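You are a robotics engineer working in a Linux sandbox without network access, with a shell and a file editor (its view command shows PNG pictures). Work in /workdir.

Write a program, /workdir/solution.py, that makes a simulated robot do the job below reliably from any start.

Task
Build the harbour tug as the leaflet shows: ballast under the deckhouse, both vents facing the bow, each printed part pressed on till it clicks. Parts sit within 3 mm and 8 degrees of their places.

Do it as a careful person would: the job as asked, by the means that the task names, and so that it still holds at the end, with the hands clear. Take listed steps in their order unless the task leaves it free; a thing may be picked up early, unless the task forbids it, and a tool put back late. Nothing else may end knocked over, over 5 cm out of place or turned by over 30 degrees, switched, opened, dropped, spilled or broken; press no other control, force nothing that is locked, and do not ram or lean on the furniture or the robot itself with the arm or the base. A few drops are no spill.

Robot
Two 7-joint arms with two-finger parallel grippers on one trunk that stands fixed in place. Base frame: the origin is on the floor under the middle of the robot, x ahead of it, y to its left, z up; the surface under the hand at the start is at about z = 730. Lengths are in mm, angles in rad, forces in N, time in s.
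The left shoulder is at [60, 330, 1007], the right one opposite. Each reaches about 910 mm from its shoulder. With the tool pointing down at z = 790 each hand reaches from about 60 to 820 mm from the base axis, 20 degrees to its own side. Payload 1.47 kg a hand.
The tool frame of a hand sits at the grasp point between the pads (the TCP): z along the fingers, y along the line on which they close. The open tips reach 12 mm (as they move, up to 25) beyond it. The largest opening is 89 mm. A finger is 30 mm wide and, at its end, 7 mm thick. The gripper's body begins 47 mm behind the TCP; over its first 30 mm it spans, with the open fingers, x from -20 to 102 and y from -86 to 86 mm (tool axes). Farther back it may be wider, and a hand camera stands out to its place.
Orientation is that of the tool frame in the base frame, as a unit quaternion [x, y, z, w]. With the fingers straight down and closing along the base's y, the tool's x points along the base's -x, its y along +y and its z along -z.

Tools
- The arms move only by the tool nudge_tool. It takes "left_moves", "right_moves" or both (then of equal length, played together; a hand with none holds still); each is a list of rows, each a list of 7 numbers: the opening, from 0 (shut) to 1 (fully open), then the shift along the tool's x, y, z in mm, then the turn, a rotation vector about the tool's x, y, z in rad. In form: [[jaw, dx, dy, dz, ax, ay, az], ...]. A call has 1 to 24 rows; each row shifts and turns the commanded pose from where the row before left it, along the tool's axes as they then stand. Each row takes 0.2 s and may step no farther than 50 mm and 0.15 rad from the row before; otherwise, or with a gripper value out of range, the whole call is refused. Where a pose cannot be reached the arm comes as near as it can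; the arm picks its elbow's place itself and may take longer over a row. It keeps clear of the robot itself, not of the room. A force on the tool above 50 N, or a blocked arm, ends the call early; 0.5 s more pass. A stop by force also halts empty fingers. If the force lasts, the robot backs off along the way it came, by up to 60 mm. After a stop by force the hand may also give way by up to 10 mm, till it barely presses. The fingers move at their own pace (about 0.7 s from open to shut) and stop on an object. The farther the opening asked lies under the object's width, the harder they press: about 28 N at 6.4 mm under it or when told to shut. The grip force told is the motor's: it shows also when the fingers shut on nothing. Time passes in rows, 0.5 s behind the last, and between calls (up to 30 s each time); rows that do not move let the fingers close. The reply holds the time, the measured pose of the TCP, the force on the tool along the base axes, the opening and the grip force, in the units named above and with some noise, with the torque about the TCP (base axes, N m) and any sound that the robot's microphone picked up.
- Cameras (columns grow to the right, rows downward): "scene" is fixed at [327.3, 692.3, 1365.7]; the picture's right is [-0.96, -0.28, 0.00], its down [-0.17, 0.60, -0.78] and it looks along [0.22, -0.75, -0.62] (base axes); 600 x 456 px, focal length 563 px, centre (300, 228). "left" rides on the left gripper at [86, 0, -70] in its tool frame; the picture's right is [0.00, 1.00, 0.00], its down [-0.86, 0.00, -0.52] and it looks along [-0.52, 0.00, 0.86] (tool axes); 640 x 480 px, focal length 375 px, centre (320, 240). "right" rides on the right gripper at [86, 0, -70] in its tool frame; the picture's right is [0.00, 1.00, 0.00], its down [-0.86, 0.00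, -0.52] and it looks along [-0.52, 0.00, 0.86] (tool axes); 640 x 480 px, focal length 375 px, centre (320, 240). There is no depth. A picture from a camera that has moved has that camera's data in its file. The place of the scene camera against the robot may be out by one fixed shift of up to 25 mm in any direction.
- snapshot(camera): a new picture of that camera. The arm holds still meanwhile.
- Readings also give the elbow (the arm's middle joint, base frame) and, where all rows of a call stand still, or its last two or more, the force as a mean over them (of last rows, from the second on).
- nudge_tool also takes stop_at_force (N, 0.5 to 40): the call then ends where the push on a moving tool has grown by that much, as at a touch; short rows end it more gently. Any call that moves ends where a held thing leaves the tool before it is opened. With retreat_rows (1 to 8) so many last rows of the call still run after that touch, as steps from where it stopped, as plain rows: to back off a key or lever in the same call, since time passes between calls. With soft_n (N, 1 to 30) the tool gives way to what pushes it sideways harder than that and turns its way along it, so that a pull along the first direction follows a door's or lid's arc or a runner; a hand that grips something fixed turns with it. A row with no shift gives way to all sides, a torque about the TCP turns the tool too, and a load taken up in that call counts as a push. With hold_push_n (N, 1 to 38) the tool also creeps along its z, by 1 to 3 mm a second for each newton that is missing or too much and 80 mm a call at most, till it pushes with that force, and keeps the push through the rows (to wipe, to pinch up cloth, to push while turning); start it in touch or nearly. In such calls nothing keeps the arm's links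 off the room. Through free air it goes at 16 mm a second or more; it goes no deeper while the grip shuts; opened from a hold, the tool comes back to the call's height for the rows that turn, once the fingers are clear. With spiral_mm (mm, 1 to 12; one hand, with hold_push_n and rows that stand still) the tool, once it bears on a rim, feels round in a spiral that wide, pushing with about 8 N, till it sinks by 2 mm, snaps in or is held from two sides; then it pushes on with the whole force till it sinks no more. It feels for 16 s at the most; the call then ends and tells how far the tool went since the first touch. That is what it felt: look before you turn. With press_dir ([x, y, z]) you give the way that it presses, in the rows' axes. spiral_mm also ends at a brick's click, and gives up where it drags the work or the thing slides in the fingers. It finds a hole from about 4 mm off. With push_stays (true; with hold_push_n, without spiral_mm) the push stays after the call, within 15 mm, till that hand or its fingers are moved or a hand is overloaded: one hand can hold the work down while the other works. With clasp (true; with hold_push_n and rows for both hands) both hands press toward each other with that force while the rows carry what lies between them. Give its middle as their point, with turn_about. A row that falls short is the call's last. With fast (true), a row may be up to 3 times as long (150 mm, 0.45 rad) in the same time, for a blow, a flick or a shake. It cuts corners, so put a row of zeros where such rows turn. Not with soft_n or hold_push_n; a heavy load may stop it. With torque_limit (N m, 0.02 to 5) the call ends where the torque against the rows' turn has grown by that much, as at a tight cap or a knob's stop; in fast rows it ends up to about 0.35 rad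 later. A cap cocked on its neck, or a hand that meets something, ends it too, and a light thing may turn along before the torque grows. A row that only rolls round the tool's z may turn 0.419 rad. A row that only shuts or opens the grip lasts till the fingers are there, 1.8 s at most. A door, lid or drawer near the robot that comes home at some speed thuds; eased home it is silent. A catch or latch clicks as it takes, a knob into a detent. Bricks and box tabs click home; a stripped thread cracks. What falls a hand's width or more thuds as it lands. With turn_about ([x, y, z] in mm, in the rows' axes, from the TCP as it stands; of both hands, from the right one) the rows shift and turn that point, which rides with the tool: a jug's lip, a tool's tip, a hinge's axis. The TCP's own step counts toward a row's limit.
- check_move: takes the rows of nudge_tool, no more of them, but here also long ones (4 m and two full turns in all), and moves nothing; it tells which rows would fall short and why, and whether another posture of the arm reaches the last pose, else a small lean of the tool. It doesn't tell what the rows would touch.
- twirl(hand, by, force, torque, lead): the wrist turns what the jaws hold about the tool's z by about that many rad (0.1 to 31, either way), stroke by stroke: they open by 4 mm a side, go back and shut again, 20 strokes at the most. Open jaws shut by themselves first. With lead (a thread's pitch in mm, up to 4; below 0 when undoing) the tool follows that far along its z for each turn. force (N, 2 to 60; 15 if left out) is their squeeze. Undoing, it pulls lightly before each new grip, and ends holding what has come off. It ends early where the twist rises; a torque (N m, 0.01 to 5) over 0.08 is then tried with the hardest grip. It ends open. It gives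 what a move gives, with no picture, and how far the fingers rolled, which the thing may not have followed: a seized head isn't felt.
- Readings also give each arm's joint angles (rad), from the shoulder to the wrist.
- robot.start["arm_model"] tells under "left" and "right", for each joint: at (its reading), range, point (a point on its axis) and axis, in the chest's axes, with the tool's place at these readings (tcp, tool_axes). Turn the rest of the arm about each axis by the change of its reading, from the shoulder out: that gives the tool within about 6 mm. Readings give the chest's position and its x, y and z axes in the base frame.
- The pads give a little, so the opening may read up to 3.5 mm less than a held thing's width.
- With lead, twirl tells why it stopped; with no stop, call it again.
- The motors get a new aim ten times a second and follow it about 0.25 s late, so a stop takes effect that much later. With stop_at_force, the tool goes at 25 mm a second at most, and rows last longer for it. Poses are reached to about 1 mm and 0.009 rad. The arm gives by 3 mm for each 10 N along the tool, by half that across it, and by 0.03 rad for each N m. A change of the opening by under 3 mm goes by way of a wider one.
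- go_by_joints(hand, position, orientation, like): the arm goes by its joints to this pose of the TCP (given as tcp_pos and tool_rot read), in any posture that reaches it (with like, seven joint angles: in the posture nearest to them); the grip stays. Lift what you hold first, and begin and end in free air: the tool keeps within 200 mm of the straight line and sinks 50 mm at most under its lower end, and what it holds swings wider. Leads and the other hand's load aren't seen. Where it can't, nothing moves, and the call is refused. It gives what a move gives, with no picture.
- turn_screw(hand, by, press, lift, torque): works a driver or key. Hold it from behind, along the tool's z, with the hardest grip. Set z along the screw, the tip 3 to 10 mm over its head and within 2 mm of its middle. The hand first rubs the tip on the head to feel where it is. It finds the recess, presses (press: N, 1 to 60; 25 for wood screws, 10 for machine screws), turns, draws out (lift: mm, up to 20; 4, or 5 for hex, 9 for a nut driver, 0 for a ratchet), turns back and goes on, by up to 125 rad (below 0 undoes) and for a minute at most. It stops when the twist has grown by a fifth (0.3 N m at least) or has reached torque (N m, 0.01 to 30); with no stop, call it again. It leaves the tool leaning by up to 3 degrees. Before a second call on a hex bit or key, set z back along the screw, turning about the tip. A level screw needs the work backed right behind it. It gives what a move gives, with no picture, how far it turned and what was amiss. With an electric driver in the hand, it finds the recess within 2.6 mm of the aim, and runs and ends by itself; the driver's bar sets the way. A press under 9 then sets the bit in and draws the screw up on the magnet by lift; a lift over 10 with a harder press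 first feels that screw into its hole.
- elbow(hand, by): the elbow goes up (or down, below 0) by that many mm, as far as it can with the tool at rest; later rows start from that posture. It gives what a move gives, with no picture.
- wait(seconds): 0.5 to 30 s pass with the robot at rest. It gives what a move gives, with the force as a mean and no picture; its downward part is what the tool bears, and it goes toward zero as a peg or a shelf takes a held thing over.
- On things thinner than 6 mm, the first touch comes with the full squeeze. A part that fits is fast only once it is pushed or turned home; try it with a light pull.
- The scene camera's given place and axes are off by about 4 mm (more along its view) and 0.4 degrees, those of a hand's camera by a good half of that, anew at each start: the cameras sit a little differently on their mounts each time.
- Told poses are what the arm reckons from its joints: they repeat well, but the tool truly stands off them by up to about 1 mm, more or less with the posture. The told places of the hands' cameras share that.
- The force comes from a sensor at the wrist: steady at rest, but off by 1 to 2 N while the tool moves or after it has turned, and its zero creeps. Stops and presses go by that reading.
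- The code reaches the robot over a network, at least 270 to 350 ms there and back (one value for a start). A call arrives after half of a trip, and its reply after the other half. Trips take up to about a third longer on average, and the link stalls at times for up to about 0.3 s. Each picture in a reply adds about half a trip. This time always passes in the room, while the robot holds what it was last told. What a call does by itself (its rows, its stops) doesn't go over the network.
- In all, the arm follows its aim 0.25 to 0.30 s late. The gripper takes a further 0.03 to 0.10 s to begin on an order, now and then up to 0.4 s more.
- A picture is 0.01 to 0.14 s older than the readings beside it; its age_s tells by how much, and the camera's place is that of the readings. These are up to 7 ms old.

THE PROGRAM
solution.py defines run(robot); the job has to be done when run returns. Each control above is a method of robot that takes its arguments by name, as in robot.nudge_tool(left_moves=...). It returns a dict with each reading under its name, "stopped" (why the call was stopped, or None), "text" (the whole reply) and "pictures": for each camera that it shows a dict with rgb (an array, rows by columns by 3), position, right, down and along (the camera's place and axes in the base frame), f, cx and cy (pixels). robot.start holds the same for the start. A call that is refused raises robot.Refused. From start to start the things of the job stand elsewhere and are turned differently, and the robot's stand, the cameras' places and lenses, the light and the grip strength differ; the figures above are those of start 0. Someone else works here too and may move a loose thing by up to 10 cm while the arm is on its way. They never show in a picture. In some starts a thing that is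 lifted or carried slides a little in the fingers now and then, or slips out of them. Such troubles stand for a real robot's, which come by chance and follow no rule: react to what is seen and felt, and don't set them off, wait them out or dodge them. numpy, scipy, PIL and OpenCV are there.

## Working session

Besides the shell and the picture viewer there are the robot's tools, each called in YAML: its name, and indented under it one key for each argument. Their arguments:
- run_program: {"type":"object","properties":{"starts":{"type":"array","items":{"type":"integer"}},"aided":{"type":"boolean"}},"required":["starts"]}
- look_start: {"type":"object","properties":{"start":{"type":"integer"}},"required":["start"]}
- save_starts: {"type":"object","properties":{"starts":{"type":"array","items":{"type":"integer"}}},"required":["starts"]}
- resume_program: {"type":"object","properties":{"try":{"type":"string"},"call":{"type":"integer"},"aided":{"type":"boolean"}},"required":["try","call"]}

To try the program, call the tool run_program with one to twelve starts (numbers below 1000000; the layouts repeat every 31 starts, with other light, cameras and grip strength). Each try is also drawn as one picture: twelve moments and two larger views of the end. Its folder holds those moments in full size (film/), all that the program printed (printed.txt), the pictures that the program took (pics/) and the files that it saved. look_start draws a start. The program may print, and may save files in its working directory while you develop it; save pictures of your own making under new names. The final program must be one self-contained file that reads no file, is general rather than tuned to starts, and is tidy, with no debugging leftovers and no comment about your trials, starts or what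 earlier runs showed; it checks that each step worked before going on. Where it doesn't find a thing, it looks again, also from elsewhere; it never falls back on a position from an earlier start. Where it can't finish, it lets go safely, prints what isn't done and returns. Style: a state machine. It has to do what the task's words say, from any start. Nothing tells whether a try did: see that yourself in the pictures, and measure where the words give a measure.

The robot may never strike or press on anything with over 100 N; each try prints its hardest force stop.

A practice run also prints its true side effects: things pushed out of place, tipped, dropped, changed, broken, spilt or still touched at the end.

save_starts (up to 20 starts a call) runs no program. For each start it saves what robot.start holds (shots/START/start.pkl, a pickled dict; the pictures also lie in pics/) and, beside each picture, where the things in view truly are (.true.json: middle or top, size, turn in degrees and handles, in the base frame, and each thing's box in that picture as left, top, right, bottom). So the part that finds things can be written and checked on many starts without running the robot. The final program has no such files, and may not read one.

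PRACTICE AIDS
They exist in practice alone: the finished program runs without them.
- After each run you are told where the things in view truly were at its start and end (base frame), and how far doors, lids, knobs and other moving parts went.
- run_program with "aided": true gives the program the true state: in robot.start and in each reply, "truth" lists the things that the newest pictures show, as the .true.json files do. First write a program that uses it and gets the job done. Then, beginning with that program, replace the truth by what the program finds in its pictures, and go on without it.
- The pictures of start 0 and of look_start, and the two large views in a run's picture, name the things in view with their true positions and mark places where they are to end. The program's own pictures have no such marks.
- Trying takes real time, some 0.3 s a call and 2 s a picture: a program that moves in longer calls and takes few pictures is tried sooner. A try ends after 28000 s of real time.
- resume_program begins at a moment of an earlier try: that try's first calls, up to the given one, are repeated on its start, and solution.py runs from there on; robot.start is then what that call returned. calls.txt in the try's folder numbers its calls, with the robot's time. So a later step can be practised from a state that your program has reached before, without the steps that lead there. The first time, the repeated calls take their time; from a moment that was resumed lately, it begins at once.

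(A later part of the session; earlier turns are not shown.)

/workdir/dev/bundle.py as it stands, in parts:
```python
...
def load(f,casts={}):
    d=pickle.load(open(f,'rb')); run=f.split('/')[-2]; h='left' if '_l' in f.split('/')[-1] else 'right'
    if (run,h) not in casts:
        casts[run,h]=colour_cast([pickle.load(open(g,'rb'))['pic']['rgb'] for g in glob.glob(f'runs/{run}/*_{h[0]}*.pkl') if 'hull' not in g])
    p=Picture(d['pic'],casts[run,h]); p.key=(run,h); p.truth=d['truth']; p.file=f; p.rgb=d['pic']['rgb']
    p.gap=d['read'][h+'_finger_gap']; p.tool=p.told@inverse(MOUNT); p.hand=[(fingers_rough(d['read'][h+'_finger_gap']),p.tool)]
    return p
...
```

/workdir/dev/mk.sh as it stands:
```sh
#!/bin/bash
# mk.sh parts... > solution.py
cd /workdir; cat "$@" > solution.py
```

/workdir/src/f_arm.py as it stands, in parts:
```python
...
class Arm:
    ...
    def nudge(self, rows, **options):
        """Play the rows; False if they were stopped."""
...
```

run_program:
  starts: [8]
  aided: true

```text
start 8: the program ran to its end; ended at 533 s after 364 calls; force stops 0; side effects: none; picture: runs/009_start8/film.png
truly, at the start (base frame, mm): tug hull middle [451.0, 145.0, 757.0], turned -4.0 degrees; ballast block middle [648.0, 414.0, 739.0], turned 4.0 degrees; deckhouse middle [357.0, 292.0, 747.0], turned -34.0 degrees; towing winch middle [631.0, 267.0, 744.0], turned -114.0 degrees; towing bollard middle [732.0, 333.0, 743.0], turned 178.0 degrees; life raft middle [706.0, 50.0, 742.0], turned 41.0 degrees; anchor windlass middle [674.0, 164.0, 741.0], turned 55.0 degrees; tug funnel middle [499.0, 13.0, 750.0], turned 171.0 degrees; tug funnel middle [637.0, -62.0, 750.0], turned 102.0 degrees; cowl vent middle [660.0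, 84.0, 744.0], turned 105.0 degrees; cowl vent middle [725.0, -184.0, 744.0], turned -7.0 degrees; wheelhouse middle [574.0, -96.0, 744.0], turned 43.0 degrees; wheelhouse roof middle [439.0, -316.0, 739.0], turned -161.0 degrees; lamp mast middle [544.0, 39.0, 757.0], turned -25.0 degrees
truly, at the end (base frame, mm): tug hull middle [451.0, 144.0, 757.0], turned -4.0 degrees; deckhouse middle [471.0, 143.0, 789.0], turned -4.0 degrees; towing winch middle [404.0, 162.0, 789.0], turned 179.0 degrees; towing bollard middle [355.0, 152.0, 785.0], turned 176.0 degrees; life raft middle [324.0, 154.0, 784.0], turned -5.0 degrees; anchor windlass middle [552.0, 136.0, 784.0], turned -4.0 degrees; tug funnel middle [431.0, 160.0, 818.0], turned -140.0 degrees; tug funnel middle [429.0, 132.0, 818.0], turned 170.0 degrees; cowl vent middle [463.0, 159.0, 812.0], turned -4.0 degrees; cowl vent middle [461.0, 127.0, 812.0], turned -5.0 degrees; wheelhouse middle [503.0, 140.0, 812.0], turned -4.0 degrees; wheelhouse roof middle [503.0, 140.0, 831.0], turned 176.0 degrees; lamp mast middle [503.0, 140.0, 859.0], turned -4.0 degrees; corner post middle [530.0, -531.0, 766.0], turned -96.0 degrees; corner post middle [536.0, -469.0, 766.0], turned 82.0 degrees; harbour tug leaflet middle [906.0, 48.0, 863.0], turned -89.0 degrees
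5.3 11. ] ["right joints allow a turn about the tool's z of: [2.269, -4.363]"] 46.1
 press [-0.07 -0.49  0.62 -0.09  0.14  0.06] [-3.5 -6.7 13.9] ["right joints allow a turn about the tool's z of: [2.269, -4.363]"] 46.1
 press [-0.17 -0.5   0.52 -0.09  0.14  0.06] [-4.1 -7.5 15.4] ["right joints allow a turn about the tool's z of: [2.269, -4.363]"] 46.1
hull moved [-0.5   0.22 -0.5  -0.    0.23  0.03] seated [-1.04 -0.27  2.38 -0.24  0.11  0.88] 0.79
===== mast left
hover [ 0.3   0.85  0.26 -0.02  0.03 -0.8 ] 0.87
open [-0.08  0.17  0.13  0.11  0.01  0.59] 0.66 None
gap 14.9 21.7
hold-plan [-1.59 -0.72  1.34 -0.35  0.15  0.3 ]
inhand [-0.17 -0.02  0.    0.05  0.    0.  ] 0.4 14.9
hull [ 0.25 -0.78  1.32 -0.18 -0.22 -0.18] 0.72 338.0 729.9
 align [ 0.18 -0.12 10.78 -0.09  0.14  0.14]
 touch [-0.34  0.14  7.68 -0.09  0.14  0.14] [-0.2 -0.3 -0.1] stopped in row 5 (left hand): the force on the tool changed by as much as was asked; the commanded pose now lies on the row's line, as far along as the tool got 14.9
 press [-0.54  0.22  6.88 -0.09  0.14  0.14] [ 0.  -0.2  0.1] ["left joints allow a turn about the tool's z of: [3.491, -2.793]"] 14.9
 press [-0.44  0.23  5.68 -0.09  0.14  0.14] [ 0.  -0.2  0.1] ["left joints allow a turn about the tool's z of: [3.491, -2.793]"] 14.9
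 press [-0.24  0.14  4.68 -0.09  0.14  0.14] [-0.3 -0.4  0.3] ["left joints allow a turn about the tool's z of: [3.491, -2.793]"] 14.9
 press [-0.53  0.02  3.58 -0.09  0.14  0.14] [ 0.  -0.5  0.1] ["left joints allow a turn about the tool's z of: [3.491, -2.793]"] 14.9
 press [-0.12 -0.05  1.78 -0.09  0.14  0.14] [-0.3 -0.1  1.8] ["left joints allow a turn about the tool's z of: [3.491, -2.793]", 'heard: snap'] 14.9
 press [ 0.08 -0.08  1.28 -0.29  0.13  0.14] [-0.6 -0.1  2.5] ["left joints allow a turn about the tool's z of: [3.491, -2.793]"] 14.9
 press [-0.02 -0.09  1.28 -0.29  0.13  0.14] [-2.   0.5  6.3] ["left joints allow a turn about the tool's z of: [3.491, -2.793]"] 14.9
 press [-0.29  0.14  1.08 -0.1   0.34  0.14] [-2.6  0.8  8.1] ["left joints allow a turn about the tool's z of: [3.491, -2.793]", 'heard: pop'] 14.9
 press [-0.65  0.32  0.89 -0.1   0.54  0.14] [-4.   1.5 11.4] ["left joints allow a turn about the tool's z of: [3.491, -2.793]"] 14.9
 press [-0.85  0.3   0.89 -0.1   0.54  0.14] [-4.4  1.7 11.9] ["left joints allow a turn about the tool's z of: [3.491, -2.793]"] 14.9
hull moved [ 0.25  0.13 -0.15  0.17 -0.08 -0.21] seated [-0.34  0.21  1.83  0.11  0.31 -0.95] 0.87
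```

```bash
cd /workdir && sed -E 's/"(left|right) joints allow[^"]*",? ?//; s/stopped in row.*tool got/STOP/' runs/009_start8/printed.txt | awk '/press/{ $0=$0 } {print}' | cut -c1-130 | sed -E 's/ +/ /g' | head -150
```

```text
===== block left
hover [-0.44 -0.73 0.66 0.01 0.02 -0.11] 0.9
open [-0.07 -0.04 0.38 -0.02 -0.02 -0.22] 0.72 None
gap 24.0 22.4
hold-plan [-0.04 0.16 0.01 -0.41 0.01 -0.35]
inhand [ 0.27 -0.05 0.16 -0.1 0.39 0.43] 0.8 24.0
hull [ 0.06 -0.9 0.27 0.02 -0.27 -0.96] 0.69 187.0 730.3
 align [ 0.75 -0.2 10.66 0.29 0.1 0.61]
 align [-0.61 0.53 10.97 0.09 0.09 -0.19]
 align [ 0.75 -0.17 11.36 0.09 0.09 -0.19]
 touch [-0.31 -0.36 0.47 -0.5 -0.13 -0.19] [-0.1 0.2 0.6] STOP 24.0
hull moved [ 0.11 -0.04 0.27 0. -0.13 0.01] seated [ 0. -0.38 0.01 -0.53 -0.9 -0.12] 0.88
===== deckhouse right
hover [-0.13 0.47 0.1 -0.04 0.1 0.61] 0.85
open [-0. -0.1 -0.17 -0.1 0.17 0.08] 0.74 None
gap 52.1 21.6
hold-plan [ 0.45 -0.32 -0.82 -0.22 -0.17 -0.44]
inhand [-0.08 0.04 0.44 0.26 0.21 0.07] 0.68 52.1
hull [-0.07 0.48 -0.48 0. -0.14 0.14] 0.66 25.0 730.1
 align [ 1.70e-01 -6.50e-01 1.04e+01 2.40e-01 -1.00e-02 -1.90e-01]
 align [-2.200e-01 5.200e-01 1.071e+01 2.400e-01 -1.000e-02 -1.900e-01]
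 align [ 0.26 -1.04 11.3 -0.75 -0.25 0.82]
 touch [-0.02 0.28 0.8 0.03 0.18 -0.19] [ 0. -0.2 1.8] STOP 52.1
 press [-0.02 0.34 0.6 0.23 0.19 -0.19] [-0.4 -0.5 2.9] [] 52.1
 press [-0.17 -0.07 -0.4 0.21 0.79 -0.19] [-1.3 -1.6 4.6] ['heard: snap'] 52.1
 press [-0.17 -0.07 -0.4 0.21 0.79 -0.19] [-0.7 -1.4 5.4] [] 52.1
 press [-0.17 -0.07 -0.4 0.21 0.79 -0.19] [-2. -2.9 8.9] [] 52.1
 press [-0.17 -0.07 -0.4 0.21 0.79 -0.19] [-2.4 -3.4 10.2] [] 52.1
 press [-0.11 -0.06 -0.4 0.22 0.59 -0.19] [-3.3 -4.4 11.9] [] 52.1
 press [-0.11 -0.06 -0.5 0.22 0.59 -0.19] [-4. -5.3 13.4] [] 52.1
 press [-0.05 -0.06 -0.5 0.23 0.39 -0.19] [-4.9 -6.2 15. ] [] 52.1
 press [-0.06 0.04 -0.5 0.23 0.39 -0.19] [-5.6 -6.9 16.8] [] 52.1
 press [ 0.06 -0.02 -0.6 0.04 -0.02 -0.19] [-7. -8.5 20. ] [] 52.1
hull moved [ 0.29 -0.07 -0.05 0.01 0.11 -0.02] seated [-0.32 -0.08 -0.66 -0.18 0.52 0. ] 0.82
===== winch left
hover [ 0.76 0.43 0.22 -0.02 0.01 -0.1 ] 0.82
open [-0.07 -0.01 0.12 -0.01 -0. 0.03] 0.47 STOP
gap 2.9 18.3
hold-plan [ 0.23 -0.46 -15.93 -0.41 -0.22 -0.2 ]
inhand [ 0.01 0.03 0.01 -0.1 0.19 -0. ] 0.08 2.9
hull [-0.45 -0.26 0.35 0.1 0.06 0.14] 0.68 158.0 730.4
 align [-1.100e-01 1.600e-01 1.043e+01 -1.000e-02 4.100e-01 -1.200e-01]
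 touch [-0.6 0.33 4.33 -0.01 0.41 -0.12] [-0.8 -0.5 -0.3] STOP 2.9
 press [-0.97 0. 4.32 0.18 0.62 -0.12] [-0.4 -1.1 1.8] [] 2.9
 press [-1.07 -0. 4.32 0.18 0.62 -0.12] [-1. -0.4 4.8] [] 2.9
 press [-1.48 0.07 4.22 0.18 0.62 -0.12] [-1.2 0.4 6.8] [] 2.9
 press [-1.99 0.11 4.22 -0.41 0.2 0.08] [-1.3 1.1 11.4] [] 2.9
 press [-2.5 0.27 4.22 -0.21 0.2 -0.12] [-1.8 0.7 12.6] [] 2.9
 press [-3.02 0.53 4.22 -0.21 0.2 0.08] [-1.1 1.5 14.2] [] 2.9
 press [-4.04 0.77 4.11 -0.02 0.61 0.08] [-1.1 0.8 15.4] [] 2.9
 press [-4.57 1.03 4.01 -0.03 0.81 0.08] [-0.8 1.3 17.1] [] 2.9
 press [-5.15 0.79 3.81 -0.04 1.01 0.08] [-0.5 0.6 18.4] [] 2.9
 press [-5.67 0.96 3.71 -0.04 1.21 0.08] [ 0.2 1. 20.2] [] 2.9
hull moved [-0.17 0.17 0.23 0.02 0.22 -0.33] seated [ 0.28 0.09 -0.96 1.7 -0.35 -1.93] 0.19
===== raft left
swing failed [False]
hover [-0.82 -0.3 0.46 0.02 -0.01 0.39] 0.92
open [-0.05 -0.3 0.54 -0.06 -0.02 -0.09] 0.83 None
gap 15.6 22.2
hold-plan [ 0.39 -0.35 0.65 -0.02 0.42 0.35]
inhand [-0.03 -0.54 0.01 -0.86 -0.11 -0.05] 0.7 16.1
hull [-0.16 -0.25 0.41 0.05 -0.16 0.39] 0.47 213.0 731.0
 align [ 0.75 -0.47 12.09 0.36 0.11 -0.15]
 align [ 0.25 0.8 10.89 0.36 0.11 -0.15]
 align [-0.58 -0.35 10.9 -0.48 -0.2 0.7 ]
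 touch [ 0.05 -0.37 3.4 -0.34 -0.06 -0.15] [0.6 1. 0.8] STOP 15.6
 press [ 0.26 -0.45 3.4 -0.34 -0.06 -0.15] [0.1 1.4 3.2] [] 15.6
 press [-0.17 -0.19 0.9 -0.34 -0.06 -0.15] [0.7 1. 0.6] [] 15.6
 press [ 0.03 -0.17 0.6 -0.34 -0.06 -0.15] [0.5 1.3 2.2] [] 15.6
 press [-0.33 -0.14 -0.5 -0.77 0.07 -0.15] [-0.4 2.8 4.6] ['heard: snap'] 15.6
 press [-0.33 -0.14 -0.5 -0.77 0.07 -0.15] [-0.9 2.2 6.6] [] 16.1
 press [-0.33 -0.04 -0.5 -0.49 0.08 -0.15] [-1.8 2.8 9.2] [] 16.1
 press [-0.33 -0.04 -0.5 -0.49 0.08 -0.15] [-2.8 3.7 12.1] [] 16.1
 press [-0.24 0.06 -0.5 -0.49 0.08 -0.15] [-5. 5.2 17.5] [] 16.1
 press [-0.24 0.06 -0.5 -0.49 0.08 -0.15] [-6. 6.1 20.2] [] 16.1
 press [-0.24 0.06 -0.5 -0.49 0.08 -0.15] [-6.9 6.6 22.7] [] 16.1
hull moved [ 0.31 -0.19 -0.59 -0.17 -0.04 -0.2 ] seated [-0.35 -0.2 0.43 -0.14 -1.26 -0.2 ] 0.81
===== bollard left
hover [ 0.67 1.03 0.66 -0. -0.02 -0.63] 0.8
open [-0.02 0.17 0.06 -0.03 -0.07 0.31] 0.73 None
gap 34.1 22.1
hold-plan [-0.37 0.46 0.39 -0.04 0.52 -0.21]
inhand [ 0.22 0.02 0.03 0.12 -0.56 0.01] 0.75 34.1
hull [-0.39 0.03 -0.01 0.15 0.29 0.06] 0.41 215.0 730.4
 align [ 0.03 0.76 11.33 0.23 0.49 -0.26]
 align [-0.33 -1.13 10.43 -0.35 0.07 -0.26]
 align [ 0.56 0.34 11.33 -0.32 -0.73 0.54]
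 touch [0.01 0.47 3.63 0.24 0.29 0.54] [-0.6 0.6 0.7] STOP 34.1
 press [-0.09 0.46 3.53 0.24 0.29 0.54] [-0.9 0.9 2.3] [] 34.1
 press [ 0.15 -0.02 1.13 0.24 0.29 0.54] [-0.5 0.3 -0.4] [] 34.1
 press [0.45 0.01 0.33 0.24 0.29 0.54] [-0.7 0.8 0.9] [] 34.1
 press [ 0.75 0.08 -0.77 0.05 -0.12 0.54] [-1.9 2.9 3.8] ['heard: snap'] 34.1
 press [ 0.8 0.08 -0.77 0.06 -0.32 0.34] [-4.5 2.9 6.8] [] 34.1
 press [ 0.59 0.11 -0.77 -0.15 0.07 0.74] [-5.8 3.5 9.9] [] 34.1
 press [ 0.59 0.12 -0.87 -0.15 0.07 0.54] [-6.4 3.9 12. ] [] 34.1
 press [ 0.59 0.12 -0.97 -0.15 0.07 0.54] [-7.4 4.4 14.3] [] 34.1
 press [ 0.74 0.13 -0.97 -0.15 -0.13 0.54] [-8.3 5. 17.1] [] 34.1
 press [ 0.5 -0.04 -1.27 0.05 0.08 0.54] [-8.8 5.7 19.2] [] 34.1
hull moved [ 0.05 -0.01 -0.16 0.01 -0.02 -0.04] seated [ 0.14 0.11 0.24 0.12 -1.37 0.98] 0.51
===== windlass left
hover [-0.65 -0.04 -0.07 -0.04 -0. -0.6 ] 0.7
open [ 0.43 0.11 1.28 -0.02 -0.01 -0.1 ] 0.64 None
gap 19.9 22.0
hold-plan [ 0.07 0.24 0.95 0.3 0.26 -0.02]
inhand [ 0.07 0.13 -0.08 -0.05 0.99 -0.13] 0.46 19.9
hull [-0. -0.13 -0.12 -0.01 0.02 0.26] 0.7 56.0 730.1
 align [ 0.28 0.42 11.49 0.3 0.72 -0.22]
 align [ 0.08 -0.74 10.64 -0.25 -0.5 -0.42]
 align [-0.2 0.78 11.63 0.53 -0.27 0.58]
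 touch [ 0.34 -0.04 3.7 -0.49 0.29 0.57] [ 1.3 1.4 -1.2] STOP 19.9
 press [ 0.44 -0.03 3.3 -0.49 0.29 0.57] [0.2 1.2 0.3] [] 19.9
 press [ 0.57 0.07 2.42 -0.47 -0.11 0.57] [2. 0.8 0.3] [] 19.9
 press [ 0.53 0.14 1.6 -0.29 0.3 0.58] [-0.7 2.2 1.9] [] 19.9
 press [ 0.7 0.04 0.51 -0.28 0.1 0.38] [1.7 1.1 2.3] ['heard: snap'] 19.9
 press [ 0.71 -0.03 0.51 -0.48 0.09 0.37] [1.1 1.4 3.9] [] 19.9
 press [ 0.71 -0.03 0.51 -0.48 0.09 0.37] [0.1 1.8 5.7] [] 19.9
 press [ 0.71 -0.03 0.51 -0.48 0.09 0.37] [-0.7 2. 7.3] [] 19.9
 press [ 0.71 -0.06 0.41 -0.28 0.1 0.38] [-2.9 2.7 11.2] [] 19.9
 press [ 0.79 -0.22 0.42 -0.47 -0.11 0.57] [-4.2 3.4 13.4] [] 19.9
 press [ 0.86 -0.22 0.43 -0.47 -0.31 0.58] [-5.3 3.7 15.2] [] 19.9
hull moved [-0.19 0.16 -0.45 0.01 -0.05 -0.36] seated [-0.65 -0.12 -1.17 -1.81 0.31 3.24] 0.64
===== funnel right
hover [ 0.22 0.13 -0.73 0.03 0.01 -1.01] 0.88
open [-0.16 0.35 -0.79 -0.02 0. 1.34] 0.82 None
gap 16.8 21.1
hold-plan [ 0.04 0.37 -0.87 -0.12 0.26 1.4 ]
inhand [ 0. -0.11 0.28 -0.98 -0.22 0.05] 0.83 16.8
hull [ 0.39 -0.15 0.06 -0.45 0.21 -0.01] 0.63 598.0 729.7
 align [ 0.15 -0.46 11.86 -0.36 -0.25 0.44]
 align [ 0.09 -0.27 10.37 0.62 0.21 -0.4 ]
 touch [ 0.02 0.07 5.17 0.76 0.08 -0.55] [ 0. -0.3 -0.4] STOP 16.8
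 press [-0.15 0.17 4.66 0.06 -0.09 -0.55] [ 0. -0.8 0. ] [] 16.8
 press [-0.13 -0.14 3.46 -0.22 -0.1 -0.55] [ 0. -0.4 0.1] [] 16.8
 press [ 0.01 0.02 2.06 -0.08 -0.23 -0.55] [ 0.1 -0.2 0.1] [] 16.8
 press [ 0.04 0.16 0.66 -0.22 -0.1 -0.55] [ 0.1 -0.2 0. ] [] 16.8
 press [-0.05 0.06 -0.04 -0.22 -0.1 -0.55] [0.2 0.1 0.3] [] 16.8
 press [-0.07 0.25 -1.34 -0.22 -0.1 -0.55] [-0.4 -0.8 1.8] ['heard: snap, pop'] 16.8
 press [-0.06 0.15 -1.34 -0.22 -0.1 -0.55] [-0.9 -1.3 4. ] [] 16.8
 press [-0.06 0.05 -1.34 -0.22 -0.1 -0.55] [-1.3 -1.9 5.5] [] 16.8
 press [-0.15 -0.06 -1.34 -0.22 -0.1 -0.55] [-1.9 -2.9 7.2] [] 16.8
 press [-0.15 -0.06 -1.34 -0.22 -0.1 -0.55] [-2.4 -3.7 8.8] [] 16.8
hull moved [-0.19 0.11 0.05 0.01 0.22 0.01] seated [-0.15 -0. -0.88 -0.03 0.55 -0.36] 0.86
===== funnel right
hover [ 0.44 -0.08 -0.63 -0.05 0. 4.74] 0.91
open [ 0.05 -0.28 -0.04 -0.08 0.01 4.3 ] 0.83 None
gap 16.8 22.0
hold-plan [-0.49 -0.2 -0.61 -0.32 0.04 3.92]
inhand [-0.07 -0.21 -0.08 0.42 0.16 -0. ] 0.77 16.8
hull [ 0.21 0.01 -0.11 -0.36 -0.02 0.09] 0.65 667.0 729.7
 align [-0.37 -0.6 10.75 -0.15 0.17 0.69]
```

View /workdir/runs/009_start8/film.png

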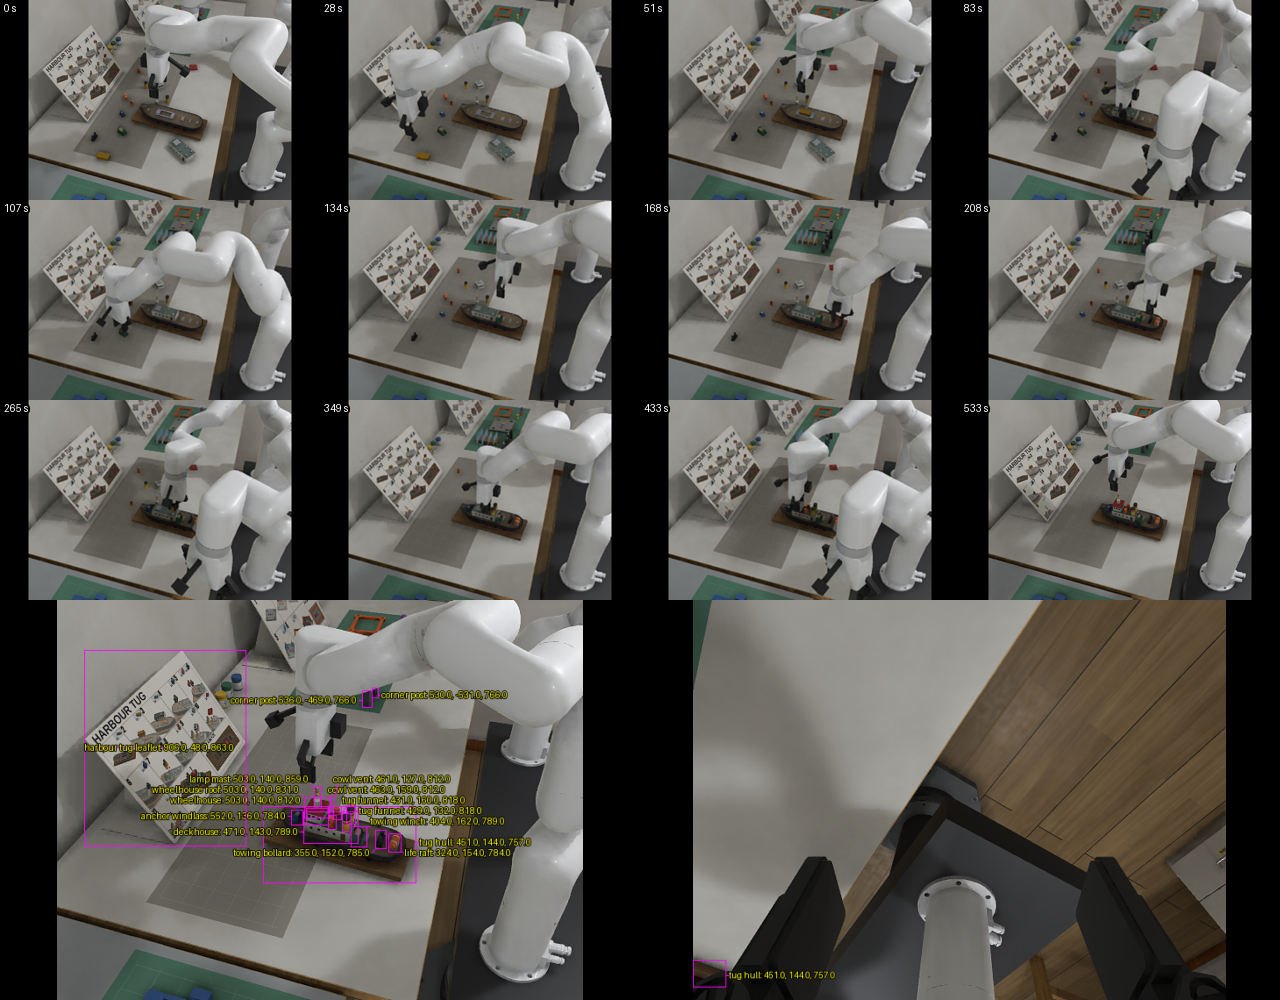

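```bash
cd /workdir && sed -E 's/"(left|right) joints allow[^"]*",? ?//; s/stopped in row.*tool got/STOP/' runs/009_start8/printed.txt | cut -c1-130 | sed -E 's/ +/ /g' | tail -n +151 | awk '/press/{n++; if(n>6 && $0!~/heard/) next} !/press/{n=0} {print}' | head -75; cat runs/009_start8/calls.txt | sed -n 55,66p | cut -c1-200;  python3 - <<'E'
import cv2,pickle,glob,numpy as np
fs=sorted(glob.glob('/workdir/runs/009_start8/*.pkl'))
ims=[pickle.load(open(f,'rb'))['pic']['rgb'][:,:,::-1] for f in fs if 'winch' in f or 'deckhouse_over' in f]
cv2.imwrite('/workdir/dev/m.png',np.vstack([np.hstack(ims[:3]),np.hstack(ims[3:6])]))
E
```

```text
 align [-0.63 0.19 10.36 -0.14 0.18 0.13]
 align [ 0.86 -0.61 11.05 -0.13 -0.39 -0.16]
 touch [-0.02 0.1 6.06 0.01 -0.53 0.12] [-0.6 -0.9 1.1] STOP 16.8
 press [-0.02 0.1 5.96 0.01 -0.53 0.12] [-0.8 -0.9 2.5] [] 16.8
 press [-0.1 -0.1 5.55 0.01 -0.53 0.12] [-1.4 -1.9 4.2] [] 16.8
 press [-0.02 -0.33 3.05 0.15 -0.67 0.12] [-0.6 -0.7 0.6] [] 16.8
 press [-0.1 -0.42 1.05 0.15 -0.67 0.12] [-0.4 -0.4 0.6] [] 16.8
 press [-0.1 -0.42 0.05 0.15 -0.67 0.12] [-0.6 -0.6 1.3] [] 16.8
 press [-0.1 -0.42 -0.05 0.15 -0.67 0.12] [-0.7 -0.8 2.5] [] 16.8
 press [-0.13 -0.66 -0.95 0.29 -0.52 0.12] [-0.7 -1.6 3.4] ['heard: snap, pop'] 16.8
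hull moved [-0.02 -0.08 0.01 0. 0.09 -0.05] seated [ 0.08 0.5 -1.16 1.95 -0.56 -0.59] 0.85
===== vent left
hover [-0.98 0.47 0.79 0.01 -0.05 -0.31] 0.87
open [ 0.65 0. 1.22 0.01 -0.04 -0.27] 0.87 None
gap 13.2 21.6
hold-plan [ 0.75 -0.38 0.82 -0.11 0.07 -0.22]
inhand [ 0.3 0.18 -0.03 -0.2 0.26 0.21] 0.66 13.2
hull [-0.04 -0.35 -0.03 0.13 -0.41 0.03] 0.75 325.0 729.6
 align [-0.24 0.02 10.22 0.18 0.16 -0.58]
 touch [ 0.46 0.17 1.62 0.38 0.17 -0.38] [-0.4 -1.3 0. ] STOP 13.2
 press [ 0.46 0.07 1.62 0.38 0.17 -0.38] [-1.3 -1.1 2.3] [] 13.2
 press [ 0.48 -0.13 1.62 0.38 0.17 -0.38] [-2.3 -0.7 4.5] [] 13.2
 press [ 0.48 -0.07 1.52 0.58 0.18 -0.38] [-3.3 -0.1 6.8] [] 13.2
 press [ 0.58 -0.12 1.52 0.38 0.17 -0.38] [-5.2 0.8 11. ] [] 13.2
 press [ 0.73 -0.16 1.52 0.19 -0.04 -0.39] [-5.6 -0.4 12.6] [] 13.2
 press [ 0.73 -0.16 1.52 0.19 -0.04 -0.39] [-6.6 -0.2 14.8] [] 13.2
hull moved [ 0.35 -0.18 0.01 0.14 -0.04 -0.25] seated [ 0.73 -0.08 2.31 0.39 -0.43 0.33] 0.86
===== vent right
hover [ 0.11 -0.25 0.32 -0.01 0. -0.37] 0.89
open [ 0.07 0.02 -0.47 -0.03 0.02 -0.01] 0.8 None
gap 13.2 21.9
hold-plan [-0.24 -0.09 -1.64 -0.04 0.02 -0.19]
inhand [ 0.02 0.03 0.16 -0.09 2.63 0.08] 0.56 13.2
hull [ 1.13 0.49 -0.41 0.2 -0.78 0.06] 0.57 400.0 729.2
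 align [ 0.1 -0.02 10.66 -0.08 0.89 -0.31]
 touch [ 0.28 0.07 -0.14 0.14 0.3 0.09] [0.3 0.2 0.4] STOP 12.7
 press [ 0.34 0.07 -0.13 0.15 0.1 0.09] [-0.2 -0.5 2.1] [] 12.7
 press [ 0.34 0.07 -0.13 0.15 0.1 0.09] [-0.6 -1.1 3.9] [] 12.7
 press [ 0.34 0.07 -0.13 0.15 0.1 0.09] [-1.2 -1.8 5.5] [] 12.7
 press [ 0.42 0.28 -0.13 0.15 0.1 0.09] [-2.4 -3.1 8.8] [] 12.7
 press [ 0.42 0.28 -0.13 0.15 0.1 0.09] [-3.1 -4. 10.4] [] 12.7
 press [ 0.41 0.38 -0.13 0.15 0.1 0.09] [-3.7 -4.8 11.9] [] 12.7
hull moved [-0.13 0.67 -0. 0.29 0.01 0.24] seated [-1.17 -0.17 2.44 -1.32 0.72 0.22] 0.84
===== wheelhouse right
hover [-0.13 -0.27 -0.2 0.01 -0.01 -0.98] 0.84
open [-0.22 -0.12 -0.4 -0.02 0.11 -0.02] 0.79 None
gap 40.1 22.3
hold-plan [-0.7 0.29 -0.36 -0.31 0.43 -0.05]
inhand [ 0.04 -0.05 0.27 0.11 -1.09 -0.15] 0.72 40.1
hull [-1.05 0.24 -0.99 -0.01 0.51 0.01] 0.64 335.0 728.2
 align [-0.11 0.9 11.27 0.28 -0.7 0.17]
 align [ 0.27 -1.08 10.38 -0.17 0.48 -0.43]
 align [-0.25 0.48 11.18 -0.17 0.48 -0.43]
 touch [ 0.18 -0.34 5.57 0.05 -0.11 -0.23] [-0.8 -1.2 0.8] STOP 40.1
 press [ 0.08 -0.31 5.57 -0.15 -0.12 -0.23] [-1.4 -2.7 1.7] [] 40.1
 press [ 0.03 -0.26 3.57 0.06 -0.31 -0.23] [-0.2 -0.6 -0.3] [] 40.1
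 press [ 0.23 -0.4 2.37 -0.14 -0.32 -0.23] [ 0.2 -2.1 0.3] [] 40.1
 press [ 0.14 -0.45 1.87 0.06 -0.31 -0.23] [ 0. -1.4 1.2] [] 40.1
 press [ 0.18 -0.87 0.87 -0.33 -0.73 -0.23] [-0.7 -1.4 2.6] ['heard: snap'] 40.1
 press [ 0.4 -0.55 0.77 -0.33 -0.53 -0.23] [-2.6 -3.5 5. ] ['heard: pop'] 40.1
hull moved [ 0.43 0.06 0.77 -0.06 0.1 0.1 ] seated [ 0.18 -0.02 0.43 0.06 0.33 -0.74] 0.91
===== roof right
hover [-0.06 0.04 0.12 -0.01 0.05 1.22] 0.92
open [ 0.11 0.07 -0.16 0.01 0.14 -0.29] 0.84 None
gap 46.1 21.5
hold-plan [-0.77 0.08 0.5 0.43 0.31 -1.07]
inhand [0.75 0.05 0.05 0.07 0.29 0.05] 0.64 46.1
hull [-0.33 -0.31 0.07 0.11 0.2 -0.02] 0.69 459.0 729.1
 align [ 0.43 0.12 11.52 -0.06 -0.46 0.06]
 align [ 0.52 0.13 11.52 -0.06 -0.46 0.06]
 align [-0.86 0.13 10.52 0.28 0.76 0.06]
 touch [-0.22 0.1 1.12 -0.07 -0.26 0.06] [ 0.2 -0.7 0.4] STOP 46.1
 press [-0.2 -0.06 1.02 0.13 -0.25 0.07] [ 0.2 -2.3 0.7] [] 46.1
 press [-0.15 -0.15 0.92 0.12 -0.05 0.26] [-0.7 -3.1 3.3] [] 46.1
 press [-0.14 -0.2 0.92 0.32 -0.04 0.07] [-1.5 -4.9 5.2] [] 46.1
55 90.8 s nudge_tool
56 92.2 s nudge_tool
57 92.5 s snapshot
58 94.5 s nudge_tool
59 97.8 s go_by_joints
60 101.1 s go_by_joints
61 103.4 s nudge_tool
62 103.7 s snapshot
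63 105.2 s nudge_tool
64 106.6 s nudge_tool
65 106.9 s snapshot
66 108.8 s nudge_tool
```

View /workdir/dev/m.png

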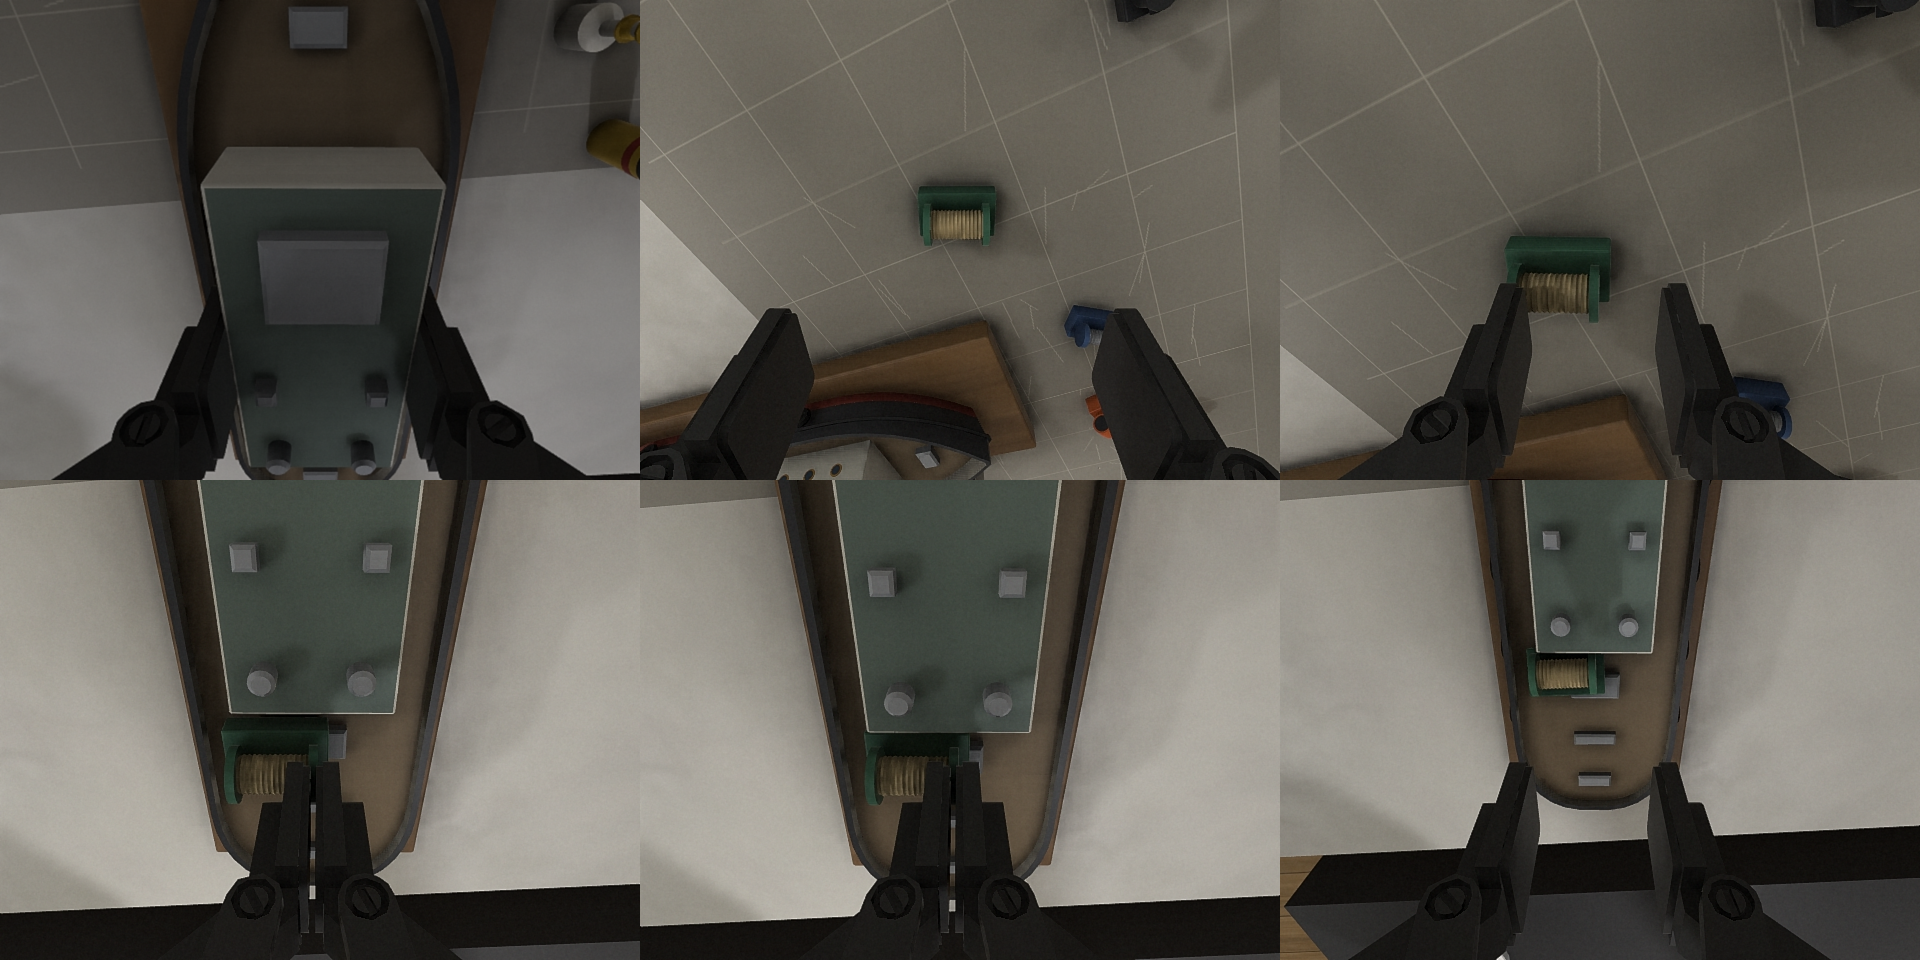

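```bash
cd /workdir && awk '$4=="snapshot"{n++; if(n>4) printf "%s:%d ", $1,(n-5)%5}' runs/009_start8/calls.txt; echo; ls runs/009_start8/*_in.pkl | xargs -n1 basename | tr '\n' ' '; grep -n heard runs/009_start8/printed.txt | sed -E 's/"(left|right) joints allow[^"]*",? ?//' | cut -c1-140
cat > dev/x4.py <<'E'
def run(robot):
    arms=[Arm(robot,h) for h in('left','right')]
    a=min(arms,key=lambda a:a.tool[2,3]); a.opening=0
    def st(tag):
        print(tag,a.tool[:3,3].round(1),a.force,a.gap,[l for l in a.reply['text'].split('\n') if l.startswith('heard')],a.reply['stopped'])
    st('start')
    for k in range(20):
        a.nudge([np.r_[0,0,-1.,0,0,0]]); st('pull')
    print([k for k in a.reply])
E
dev/mk.sh src/[a-f]_*.py dev/x4.py
```

```text
14:0 17:1 20:2 25:3 28:4 33:0 36:1 39:2 54:3 57:4 62:0 65:1 68:2 81:3 84:4 88:0 91:1 94:2 109:3 112:4 116:0 119:1 122:2 137:3 140:4 144:0 147:1 150:2 165:3 168:4 173:0 176:1 179:2 193:3 196:4 200:0 203:1 206:2 221:3 224:4 229:0 232:1 236:2 249:3 252:4 257:0 260:1 263:2 276:3 279:4 283:0 286:1 289:2 304:3 307:4 311:0 314:1 318:2 333:3 336:4 341:0 344:1 347:2 360:3 363:4 
004_block_in.pkl 009_deckhouse_in.pkl 014_winch_in.pkl 019_raft_in.pkl 024_bollard_in.pkl 029_windlass_in.pkl 034_funnel_in.pkl 039_funnel_in.pkl 044_vent_in.pkl 049_vent_in.pkl 054_wheelhouse_in.pkl 059_roof_in.pkl 064_mast_in.pkl 25: press [-0.17 -0.07 -0.4   0.21  0.79 -0.19] [-1.3 -1.6  4.6] ['heard: snap'] 52.1
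70: press [-0.33 -0.14 -0.5  -0.77  0.07 -0.15] [-0.4  2.8  4.6] ['heard: snap'] 15.6
92: press [ 0.75  0.08 -0.77  0.05 -0.12  0.54] [-1.9  2.9  3.8] ['heard: snap'] 34.1
114: press [ 0.7   0.04  0.51 -0.28  0.1   0.38] [1.7 1.1 2.3] ['heard: snap'] 19.9
137: press [-0.07  0.25 -1.34 -0.22 -0.1  -0.55] [-0.4 -0.8  1.8] ['heard: snap, pop'] 16.8
160: press [-0.13 -0.66 -0.95  0.29 -0.52  0.12] [-0.7 -1.6  3.4] ['heard: snap, pop'] 16.8
220: press [ 0.18 -0.87  0.87 -0.33 -0.73 -0.23] [-0.7 -1.4  2.6] ['heard: snap'] 40.1
221: press [ 0.4  -0.55  0.77 -0.33 -0.53 -0.23] [-2.6 -3.5  5. ] ['heard: pop'] 40.1
241: press [-0.23 -0.36  0.82  0.12 -0.05  0.06] [-1.4 -3.8  5.8] ['heard: pop'] 46.1
262: press [-0.12 -0.05  1.78 -0.09  0.14  0.14] [-0.3 -0.1  1.8] ['heard: snap'] 14.9
265: press [-0.29  0.14  1.08 -0.1   0.34  0.14] [-2.6  0.8  8.1] ['heard: pop'] 14.9
```

resume_program:
  try: "009_start8"
  call: 190

```text
start 8: the program crashed; ended at 278 s after 0 calls; force stops 0; side effects: tug funnel is still touched; picture: runs/010_start8/film.png
truly, at the start (base frame, mm): tug hull middle [451.0, 145.0, 757.0], turned -4.0 degrees; ballast block middle [648.0, 414.0, 739.0], turned 4.0 degrees; deckhouse middle [357.0, 292.0, 747.0], turned -34.0 degrees; towing winch middle [631.0, 267.0, 744.0], turned -114.0 degrees; towing bollard middle [732.0, 333.0, 743.0], turned 178.0 degrees; life raft middle [706.0, 50.0, 742.0], turned 41.0 degrees; anchor windlass middle [674.0, 164.0, 741.0], turned 55.0 degrees; tug funnel middle [499.0, 13.0, 750.0], turned 171.0 degrees; tug funnel middle [637.0, -62.0, 750.0], turned 102.0 degrees; cowl vent middle [660.0, 84.0, 744.0], turned 105.0 degrees; cowl vent middle [725.0, -184.0, 744.0], turned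 -7.0 degrees; wheelhouse middle [574.0, -96.0, 744.0], turned 43.0 degrees; wheelhouse roof middle [439.0, -316.0, 739.0], turned -161.0 degrees; lamp mast middle [544.0, 39.0, 757.0], turned -25.0 degrees
truly, at the end (base frame, mm): tug hull middle [451.0, 144.0, 757.0], turned -4.0 degrees; ballast block middle [471.0, 142.0, 781.0], turned -5.0 degrees; deckhouse middle [471.0, 143.0, 789.0], turned -4.0 degrees; towing winch middle [404.0, 162.0, 789.0], turned 179.0 degrees; towing bollard middle [355.0, 152.0, 785.0], turned 176.0 degrees; life raft middle [324.0, 154.0, 784.0], turned -5.0 degrees; anchor windlass middle [552.0, 136.0, 784.0], turned -4.0 degrees; tug funnel middle [431.0, 160.0, 818.0], turned -140.0 degrees; tug funnel middle [637.0, -62.0, 750.0], turned 102.0 degrees; cowl vent middle [660.0, 84.0, 744.0], turned 105.0 degrees; cowl vent middle [725.0, -184.0, 744.0], turned -7.0 degrees; wheelhouse middle [574.0, -96.0, 744.0], turned 43.0 degrees; wheelhouse roof middle [439.0, -316.0, 739.0], turned -161.0 degrees; lamp mast middle [544.0, 39.0, 757.0], turned -25.0 degrees; clouded film middle [575.0, 630.0, 740.0], turned 0.0 degrees
Traceback (most recent call last):
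  File "solution.py", line 615, in run
    arms=[Arm(robot,h) for h in('left','right')]
          ~~~^^^^^^^^^
  File "solution.py", line 557, in __init__
    self.cast = colour_cast([robot.start["pictures"][side]["rgb"]])
                             ~~~~~~~~~~~~~~~~~~~~~~~^^^^^^
KeyError: 'left'
```

resume_program:
  try: "009_start8"
  call: 162

```text
start 8: the program crashed; ended at 239 s after 0 calls; force stops 0; side effects: tug windlass is still touched; picture: runs/011_start8/film.png
truly, at the start (base frame, mm): tug hull middle [451.0, 145.0, 757.0], turned -4.0 degrees; ballast block middle [648.0, 414.0, 739.0], turned 4.0 degrees; deckhouse middle [357.0, 292.0, 747.0], turned -34.0 degrees; towing winch middle [631.0, 267.0, 744.0], turned -114.0 degrees; towing bollard middle [732.0, 333.0, 743.0], turned 178.0 degrees; life raft middle [706.0, 50.0, 742.0], turned 41.0 degrees; anchor windlass middle [674.0, 164.0, 741.0], turned 55.0 degrees; tug funnel middle [499.0, 13.0, 750.0], turned 171.0 degrees; tug funnel middle [637.0, -62.0, 750.0], turned 102.0 degrees; cowl vent middle [660.0, 84.0, 744.0], turned 105.0 degrees; cowl vent middle [725.0, -184.0, 744.0], turned -7.0 degrees; wheelhouse middle [574.0, -96.0, 744.0], turned 43.0 degrees; wheelhouse roof middle [439.0, -316.0, 739.0], turned -161.0 degrees; lamp mast middle [544.0, 39.0, 757.0], turned -25.0 degrees
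truly, at the end (base frame, mm): tug hull middle [451.0, 144.0, 757.0], turned -4.0 degrees; ballast block middle [471.0, 142.0, 781.0], turned -5.0 degrees; deckhouse middle [471.0, 143.0, 789.0], turned -4.0 degrees; towing winch middle [404.0, 162.0, 789.0], turned 179.0 degrees; towing bollard middle [355.0, 152.0, 785.0], turned 176.0 degrees; life raft middle [324.0, 154.0, 784.0], turned -5.0 degrees; anchor windlass middle [552.0, 136.0, 784.0], turned -4.0 degrees; tug funnel middle [499.0, 13.0, 750.0], turned 171.0 degrees; tug funnel middle [637.0, -62.0, 750.0], turned 102.0 degrees; cowl vent middle [660.0, 84.0, 744.0], turned 105.0 degrees; cowl vent middle [725.0, -184.0, 744.0], turned -7.0 degrees; wheelhouse middle [574.0, -96.0, 744.0], turned 43.0 degrees; wheelhouse roof middle [439.0, -316.0, 739.0], turned -161.0 degrees; lamp mast middle [544.0, 39.0, 757.0], turned -25.0 degrees; harbour tug leaflet middle [906.0, 48.0, 863.0], turned -89.0 degrees
Traceback (most recent call last):
  File "solution.py", line 615, in run
    arms=[Arm(robot,h) for h in('left','right')]
          ~~~^^^^^^^^^
  File "solution.py", line 557, in __init__
    self.cast = colour_cast([robot.start["pictures"][side]["rgb"]])
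                             ~~~~~~~~~~~~~~~~~~~~~~~^^^^^^
KeyError: 'left'
```

```bash
cd /workdir && sed -i 's/self.cast = colour_cast(\[robot.start\["pictures"\]\[side\]\["rgb"\]\])/self.cast = np.ones(3)/' src/f_arm.py && dev/mk.sh src/[a-f]_*.py dev/x4.py
```

```text
(no output)
```

resume_program:
  try: "009_start8"
  call: 190

```text
start 8: the program ran to its end; ended at 301 s after 20 calls; force stops 0; side effects: tug funnel is still touched; picture: runs/012_start8/film.png
truly, at the start (base frame, mm): tug hull middle [451.0, 145.0, 757.0], turned -4.0 degrees; ballast block middle [648.0, 414.0, 739.0], turned 4.0 degrees; deckhouse middle [357.0, 292.0, 747.0], turned -34.0 degrees; towing winch middle [631.0, 267.0, 744.0], turned -114.0 degrees; towing bollard middle [732.0, 333.0, 743.0], turned 178.0 degrees; life raft middle [706.0, 50.0, 742.0], turned 41.0 degrees; anchor windlass middle [674.0, 164.0, 741.0], turned 55.0 degrees; tug funnel middle [499.0, 13.0, 750.0], turned 171.0 degrees; tug funnel middle [637.0, -62.0, 750.0], turned 102.0 degrees; cowl vent middle [660.0, 84.0, 744.0], turned 105.0 degrees; cowl vent middle [725.0, -184.0, 744.0], turned -7.0 degrees; wheelhouse middle [574.0, -96.0, 744.0], turned 43.0 degrees; wheelhouse roof middle [439.0, -316.0, 739.0], turned -161.0 degrees; lamp mast middle [544.0, 39.0, 757.0], turned -25.0 degrees
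truly, at the end (base frame, mm): tug hull middle [451.0, 144.0, 757.0], turned -4.0 degrees; deckhouse middle [470.0, 143.0, 807.0], turned -5.0 degrees; towing winch middle [404.0, 162.0, 789.0], turned 179.0 degrees; towing bollard middle [355.0, 152.0, 785.0], turned 176.0 degrees; life raft middle [324.0, 154.0, 784.0], turned -5.0 degrees; anchor windlass middle [552.0, 136.0, 784.0], turned -4.0 degrees; tug funnel middle [431.0, 161.0, 836.0], turned -140.0 degrees; tug funnel middle [637.0, -62.0, 750.0], turned 102.0 degrees; cowl vent middle [660.0, 84.0, 744.0], turned 105.0 degrees; cowl vent middle [725.0, -184.0, 744.0], turned -7.0 degrees; wheelhouse middle [574.0, -96.0, 744.0], turned 43.0 degrees; wheelhouse roof middle [439.0, -316.0, 739.0], turned -161.0 degrees; lamp mast middle [544.0, 39.0, 757.0], turned -25.0 degrees; clouded film middle [575.0, 630.0, 740.0], turned 0.0 degrees
start [430.8 160.4 836.4] [-1.2 -1.8  5.4] 16.8 [] None
pull [430.9 160.4 836.4] [-0.8 -1.4  4. ] 16.8 [] None
pull [430.9 160.4 836.4] [-0.3 -0.5  2.5] 16.8 [] None
pull [430.9 160.4 836.4] [0.1 0.1 0.5] 16.8 [] None
pull [431.1 160.1 837. ] [-0.4 -0.4  0.8] 16.8 [] None
pull [431.1 160.3 838.1] [ 0.   0.1 -1.1] 16.8 [] None
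pull [431.3 160.4 839. ] [ 0.2  0.3 -1.3] 16.8 [] None
pull [431.3 160.4 840. ] [-0.1  0.1 -1.3] 16.8 [] None
pull [431.1 160.4 841. ] [-0.2  0.1 -1.2] 16.8 [] None
pull [431.1 161.2 842.5] [ 0.4 -0.3 -1.6] 16.8 [] None
pull [431.1 160.9 842.6] [ 0.4  0.2 -1.4] 16.8 [] None
pull [430.7 160.6 843.9] [ 0.   0.  -1.5] 16.8 [] None
pull [430.8 160.6 845.7] [-0.1  0.1 -1.4] 16.8 [] None
pull [430.7 160.6 846.1] [-0.1  0.3 -1.4] 16.8 [] None
pull [430.8 160.6 846.7] [-0.1  0.1 -1.2] 16.8 [] None
pull [430.9 160.7 848. ] [-0.1 -0.1 -1.5] 16.8 [] None
pull [430.8 160.5 850.1] [ 0.   0.2 -1.5] 16.8 [] None
pull [430.7 160.4 850.7] [-0.1  0.  -1.4] 16.8 [] None
pull [430.8 160.5 851.9] [ 0.  -0.3 -1.1] 16.8 [] None
pull [430.8 160.6 852.7] [-0.1  0.1 -1.5] 16.8 [] None
pull [430.8 160.5 853.9] [ 0.   0.  -1.5] 16.8 [] None
['stopped', 'text', 'time', 'left_tcp_pos', 'left_tool_rot', 'left_wrist_force', 'left_wrist_torque', 'left_finger_gap', 'left_finger_force', 'left_joint angles', 'left_elbow', 'right_tcp_pos', 'right_tool_rot', 'right_wrist_force', 'right_wrist_torque', 'right_finger_gap', 'right_finger_force', 'right_joint angles', 'right_elbow', "right joints allow a turn about the tool's z of", 'chest position', 'chest axes', 'pictures']
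```

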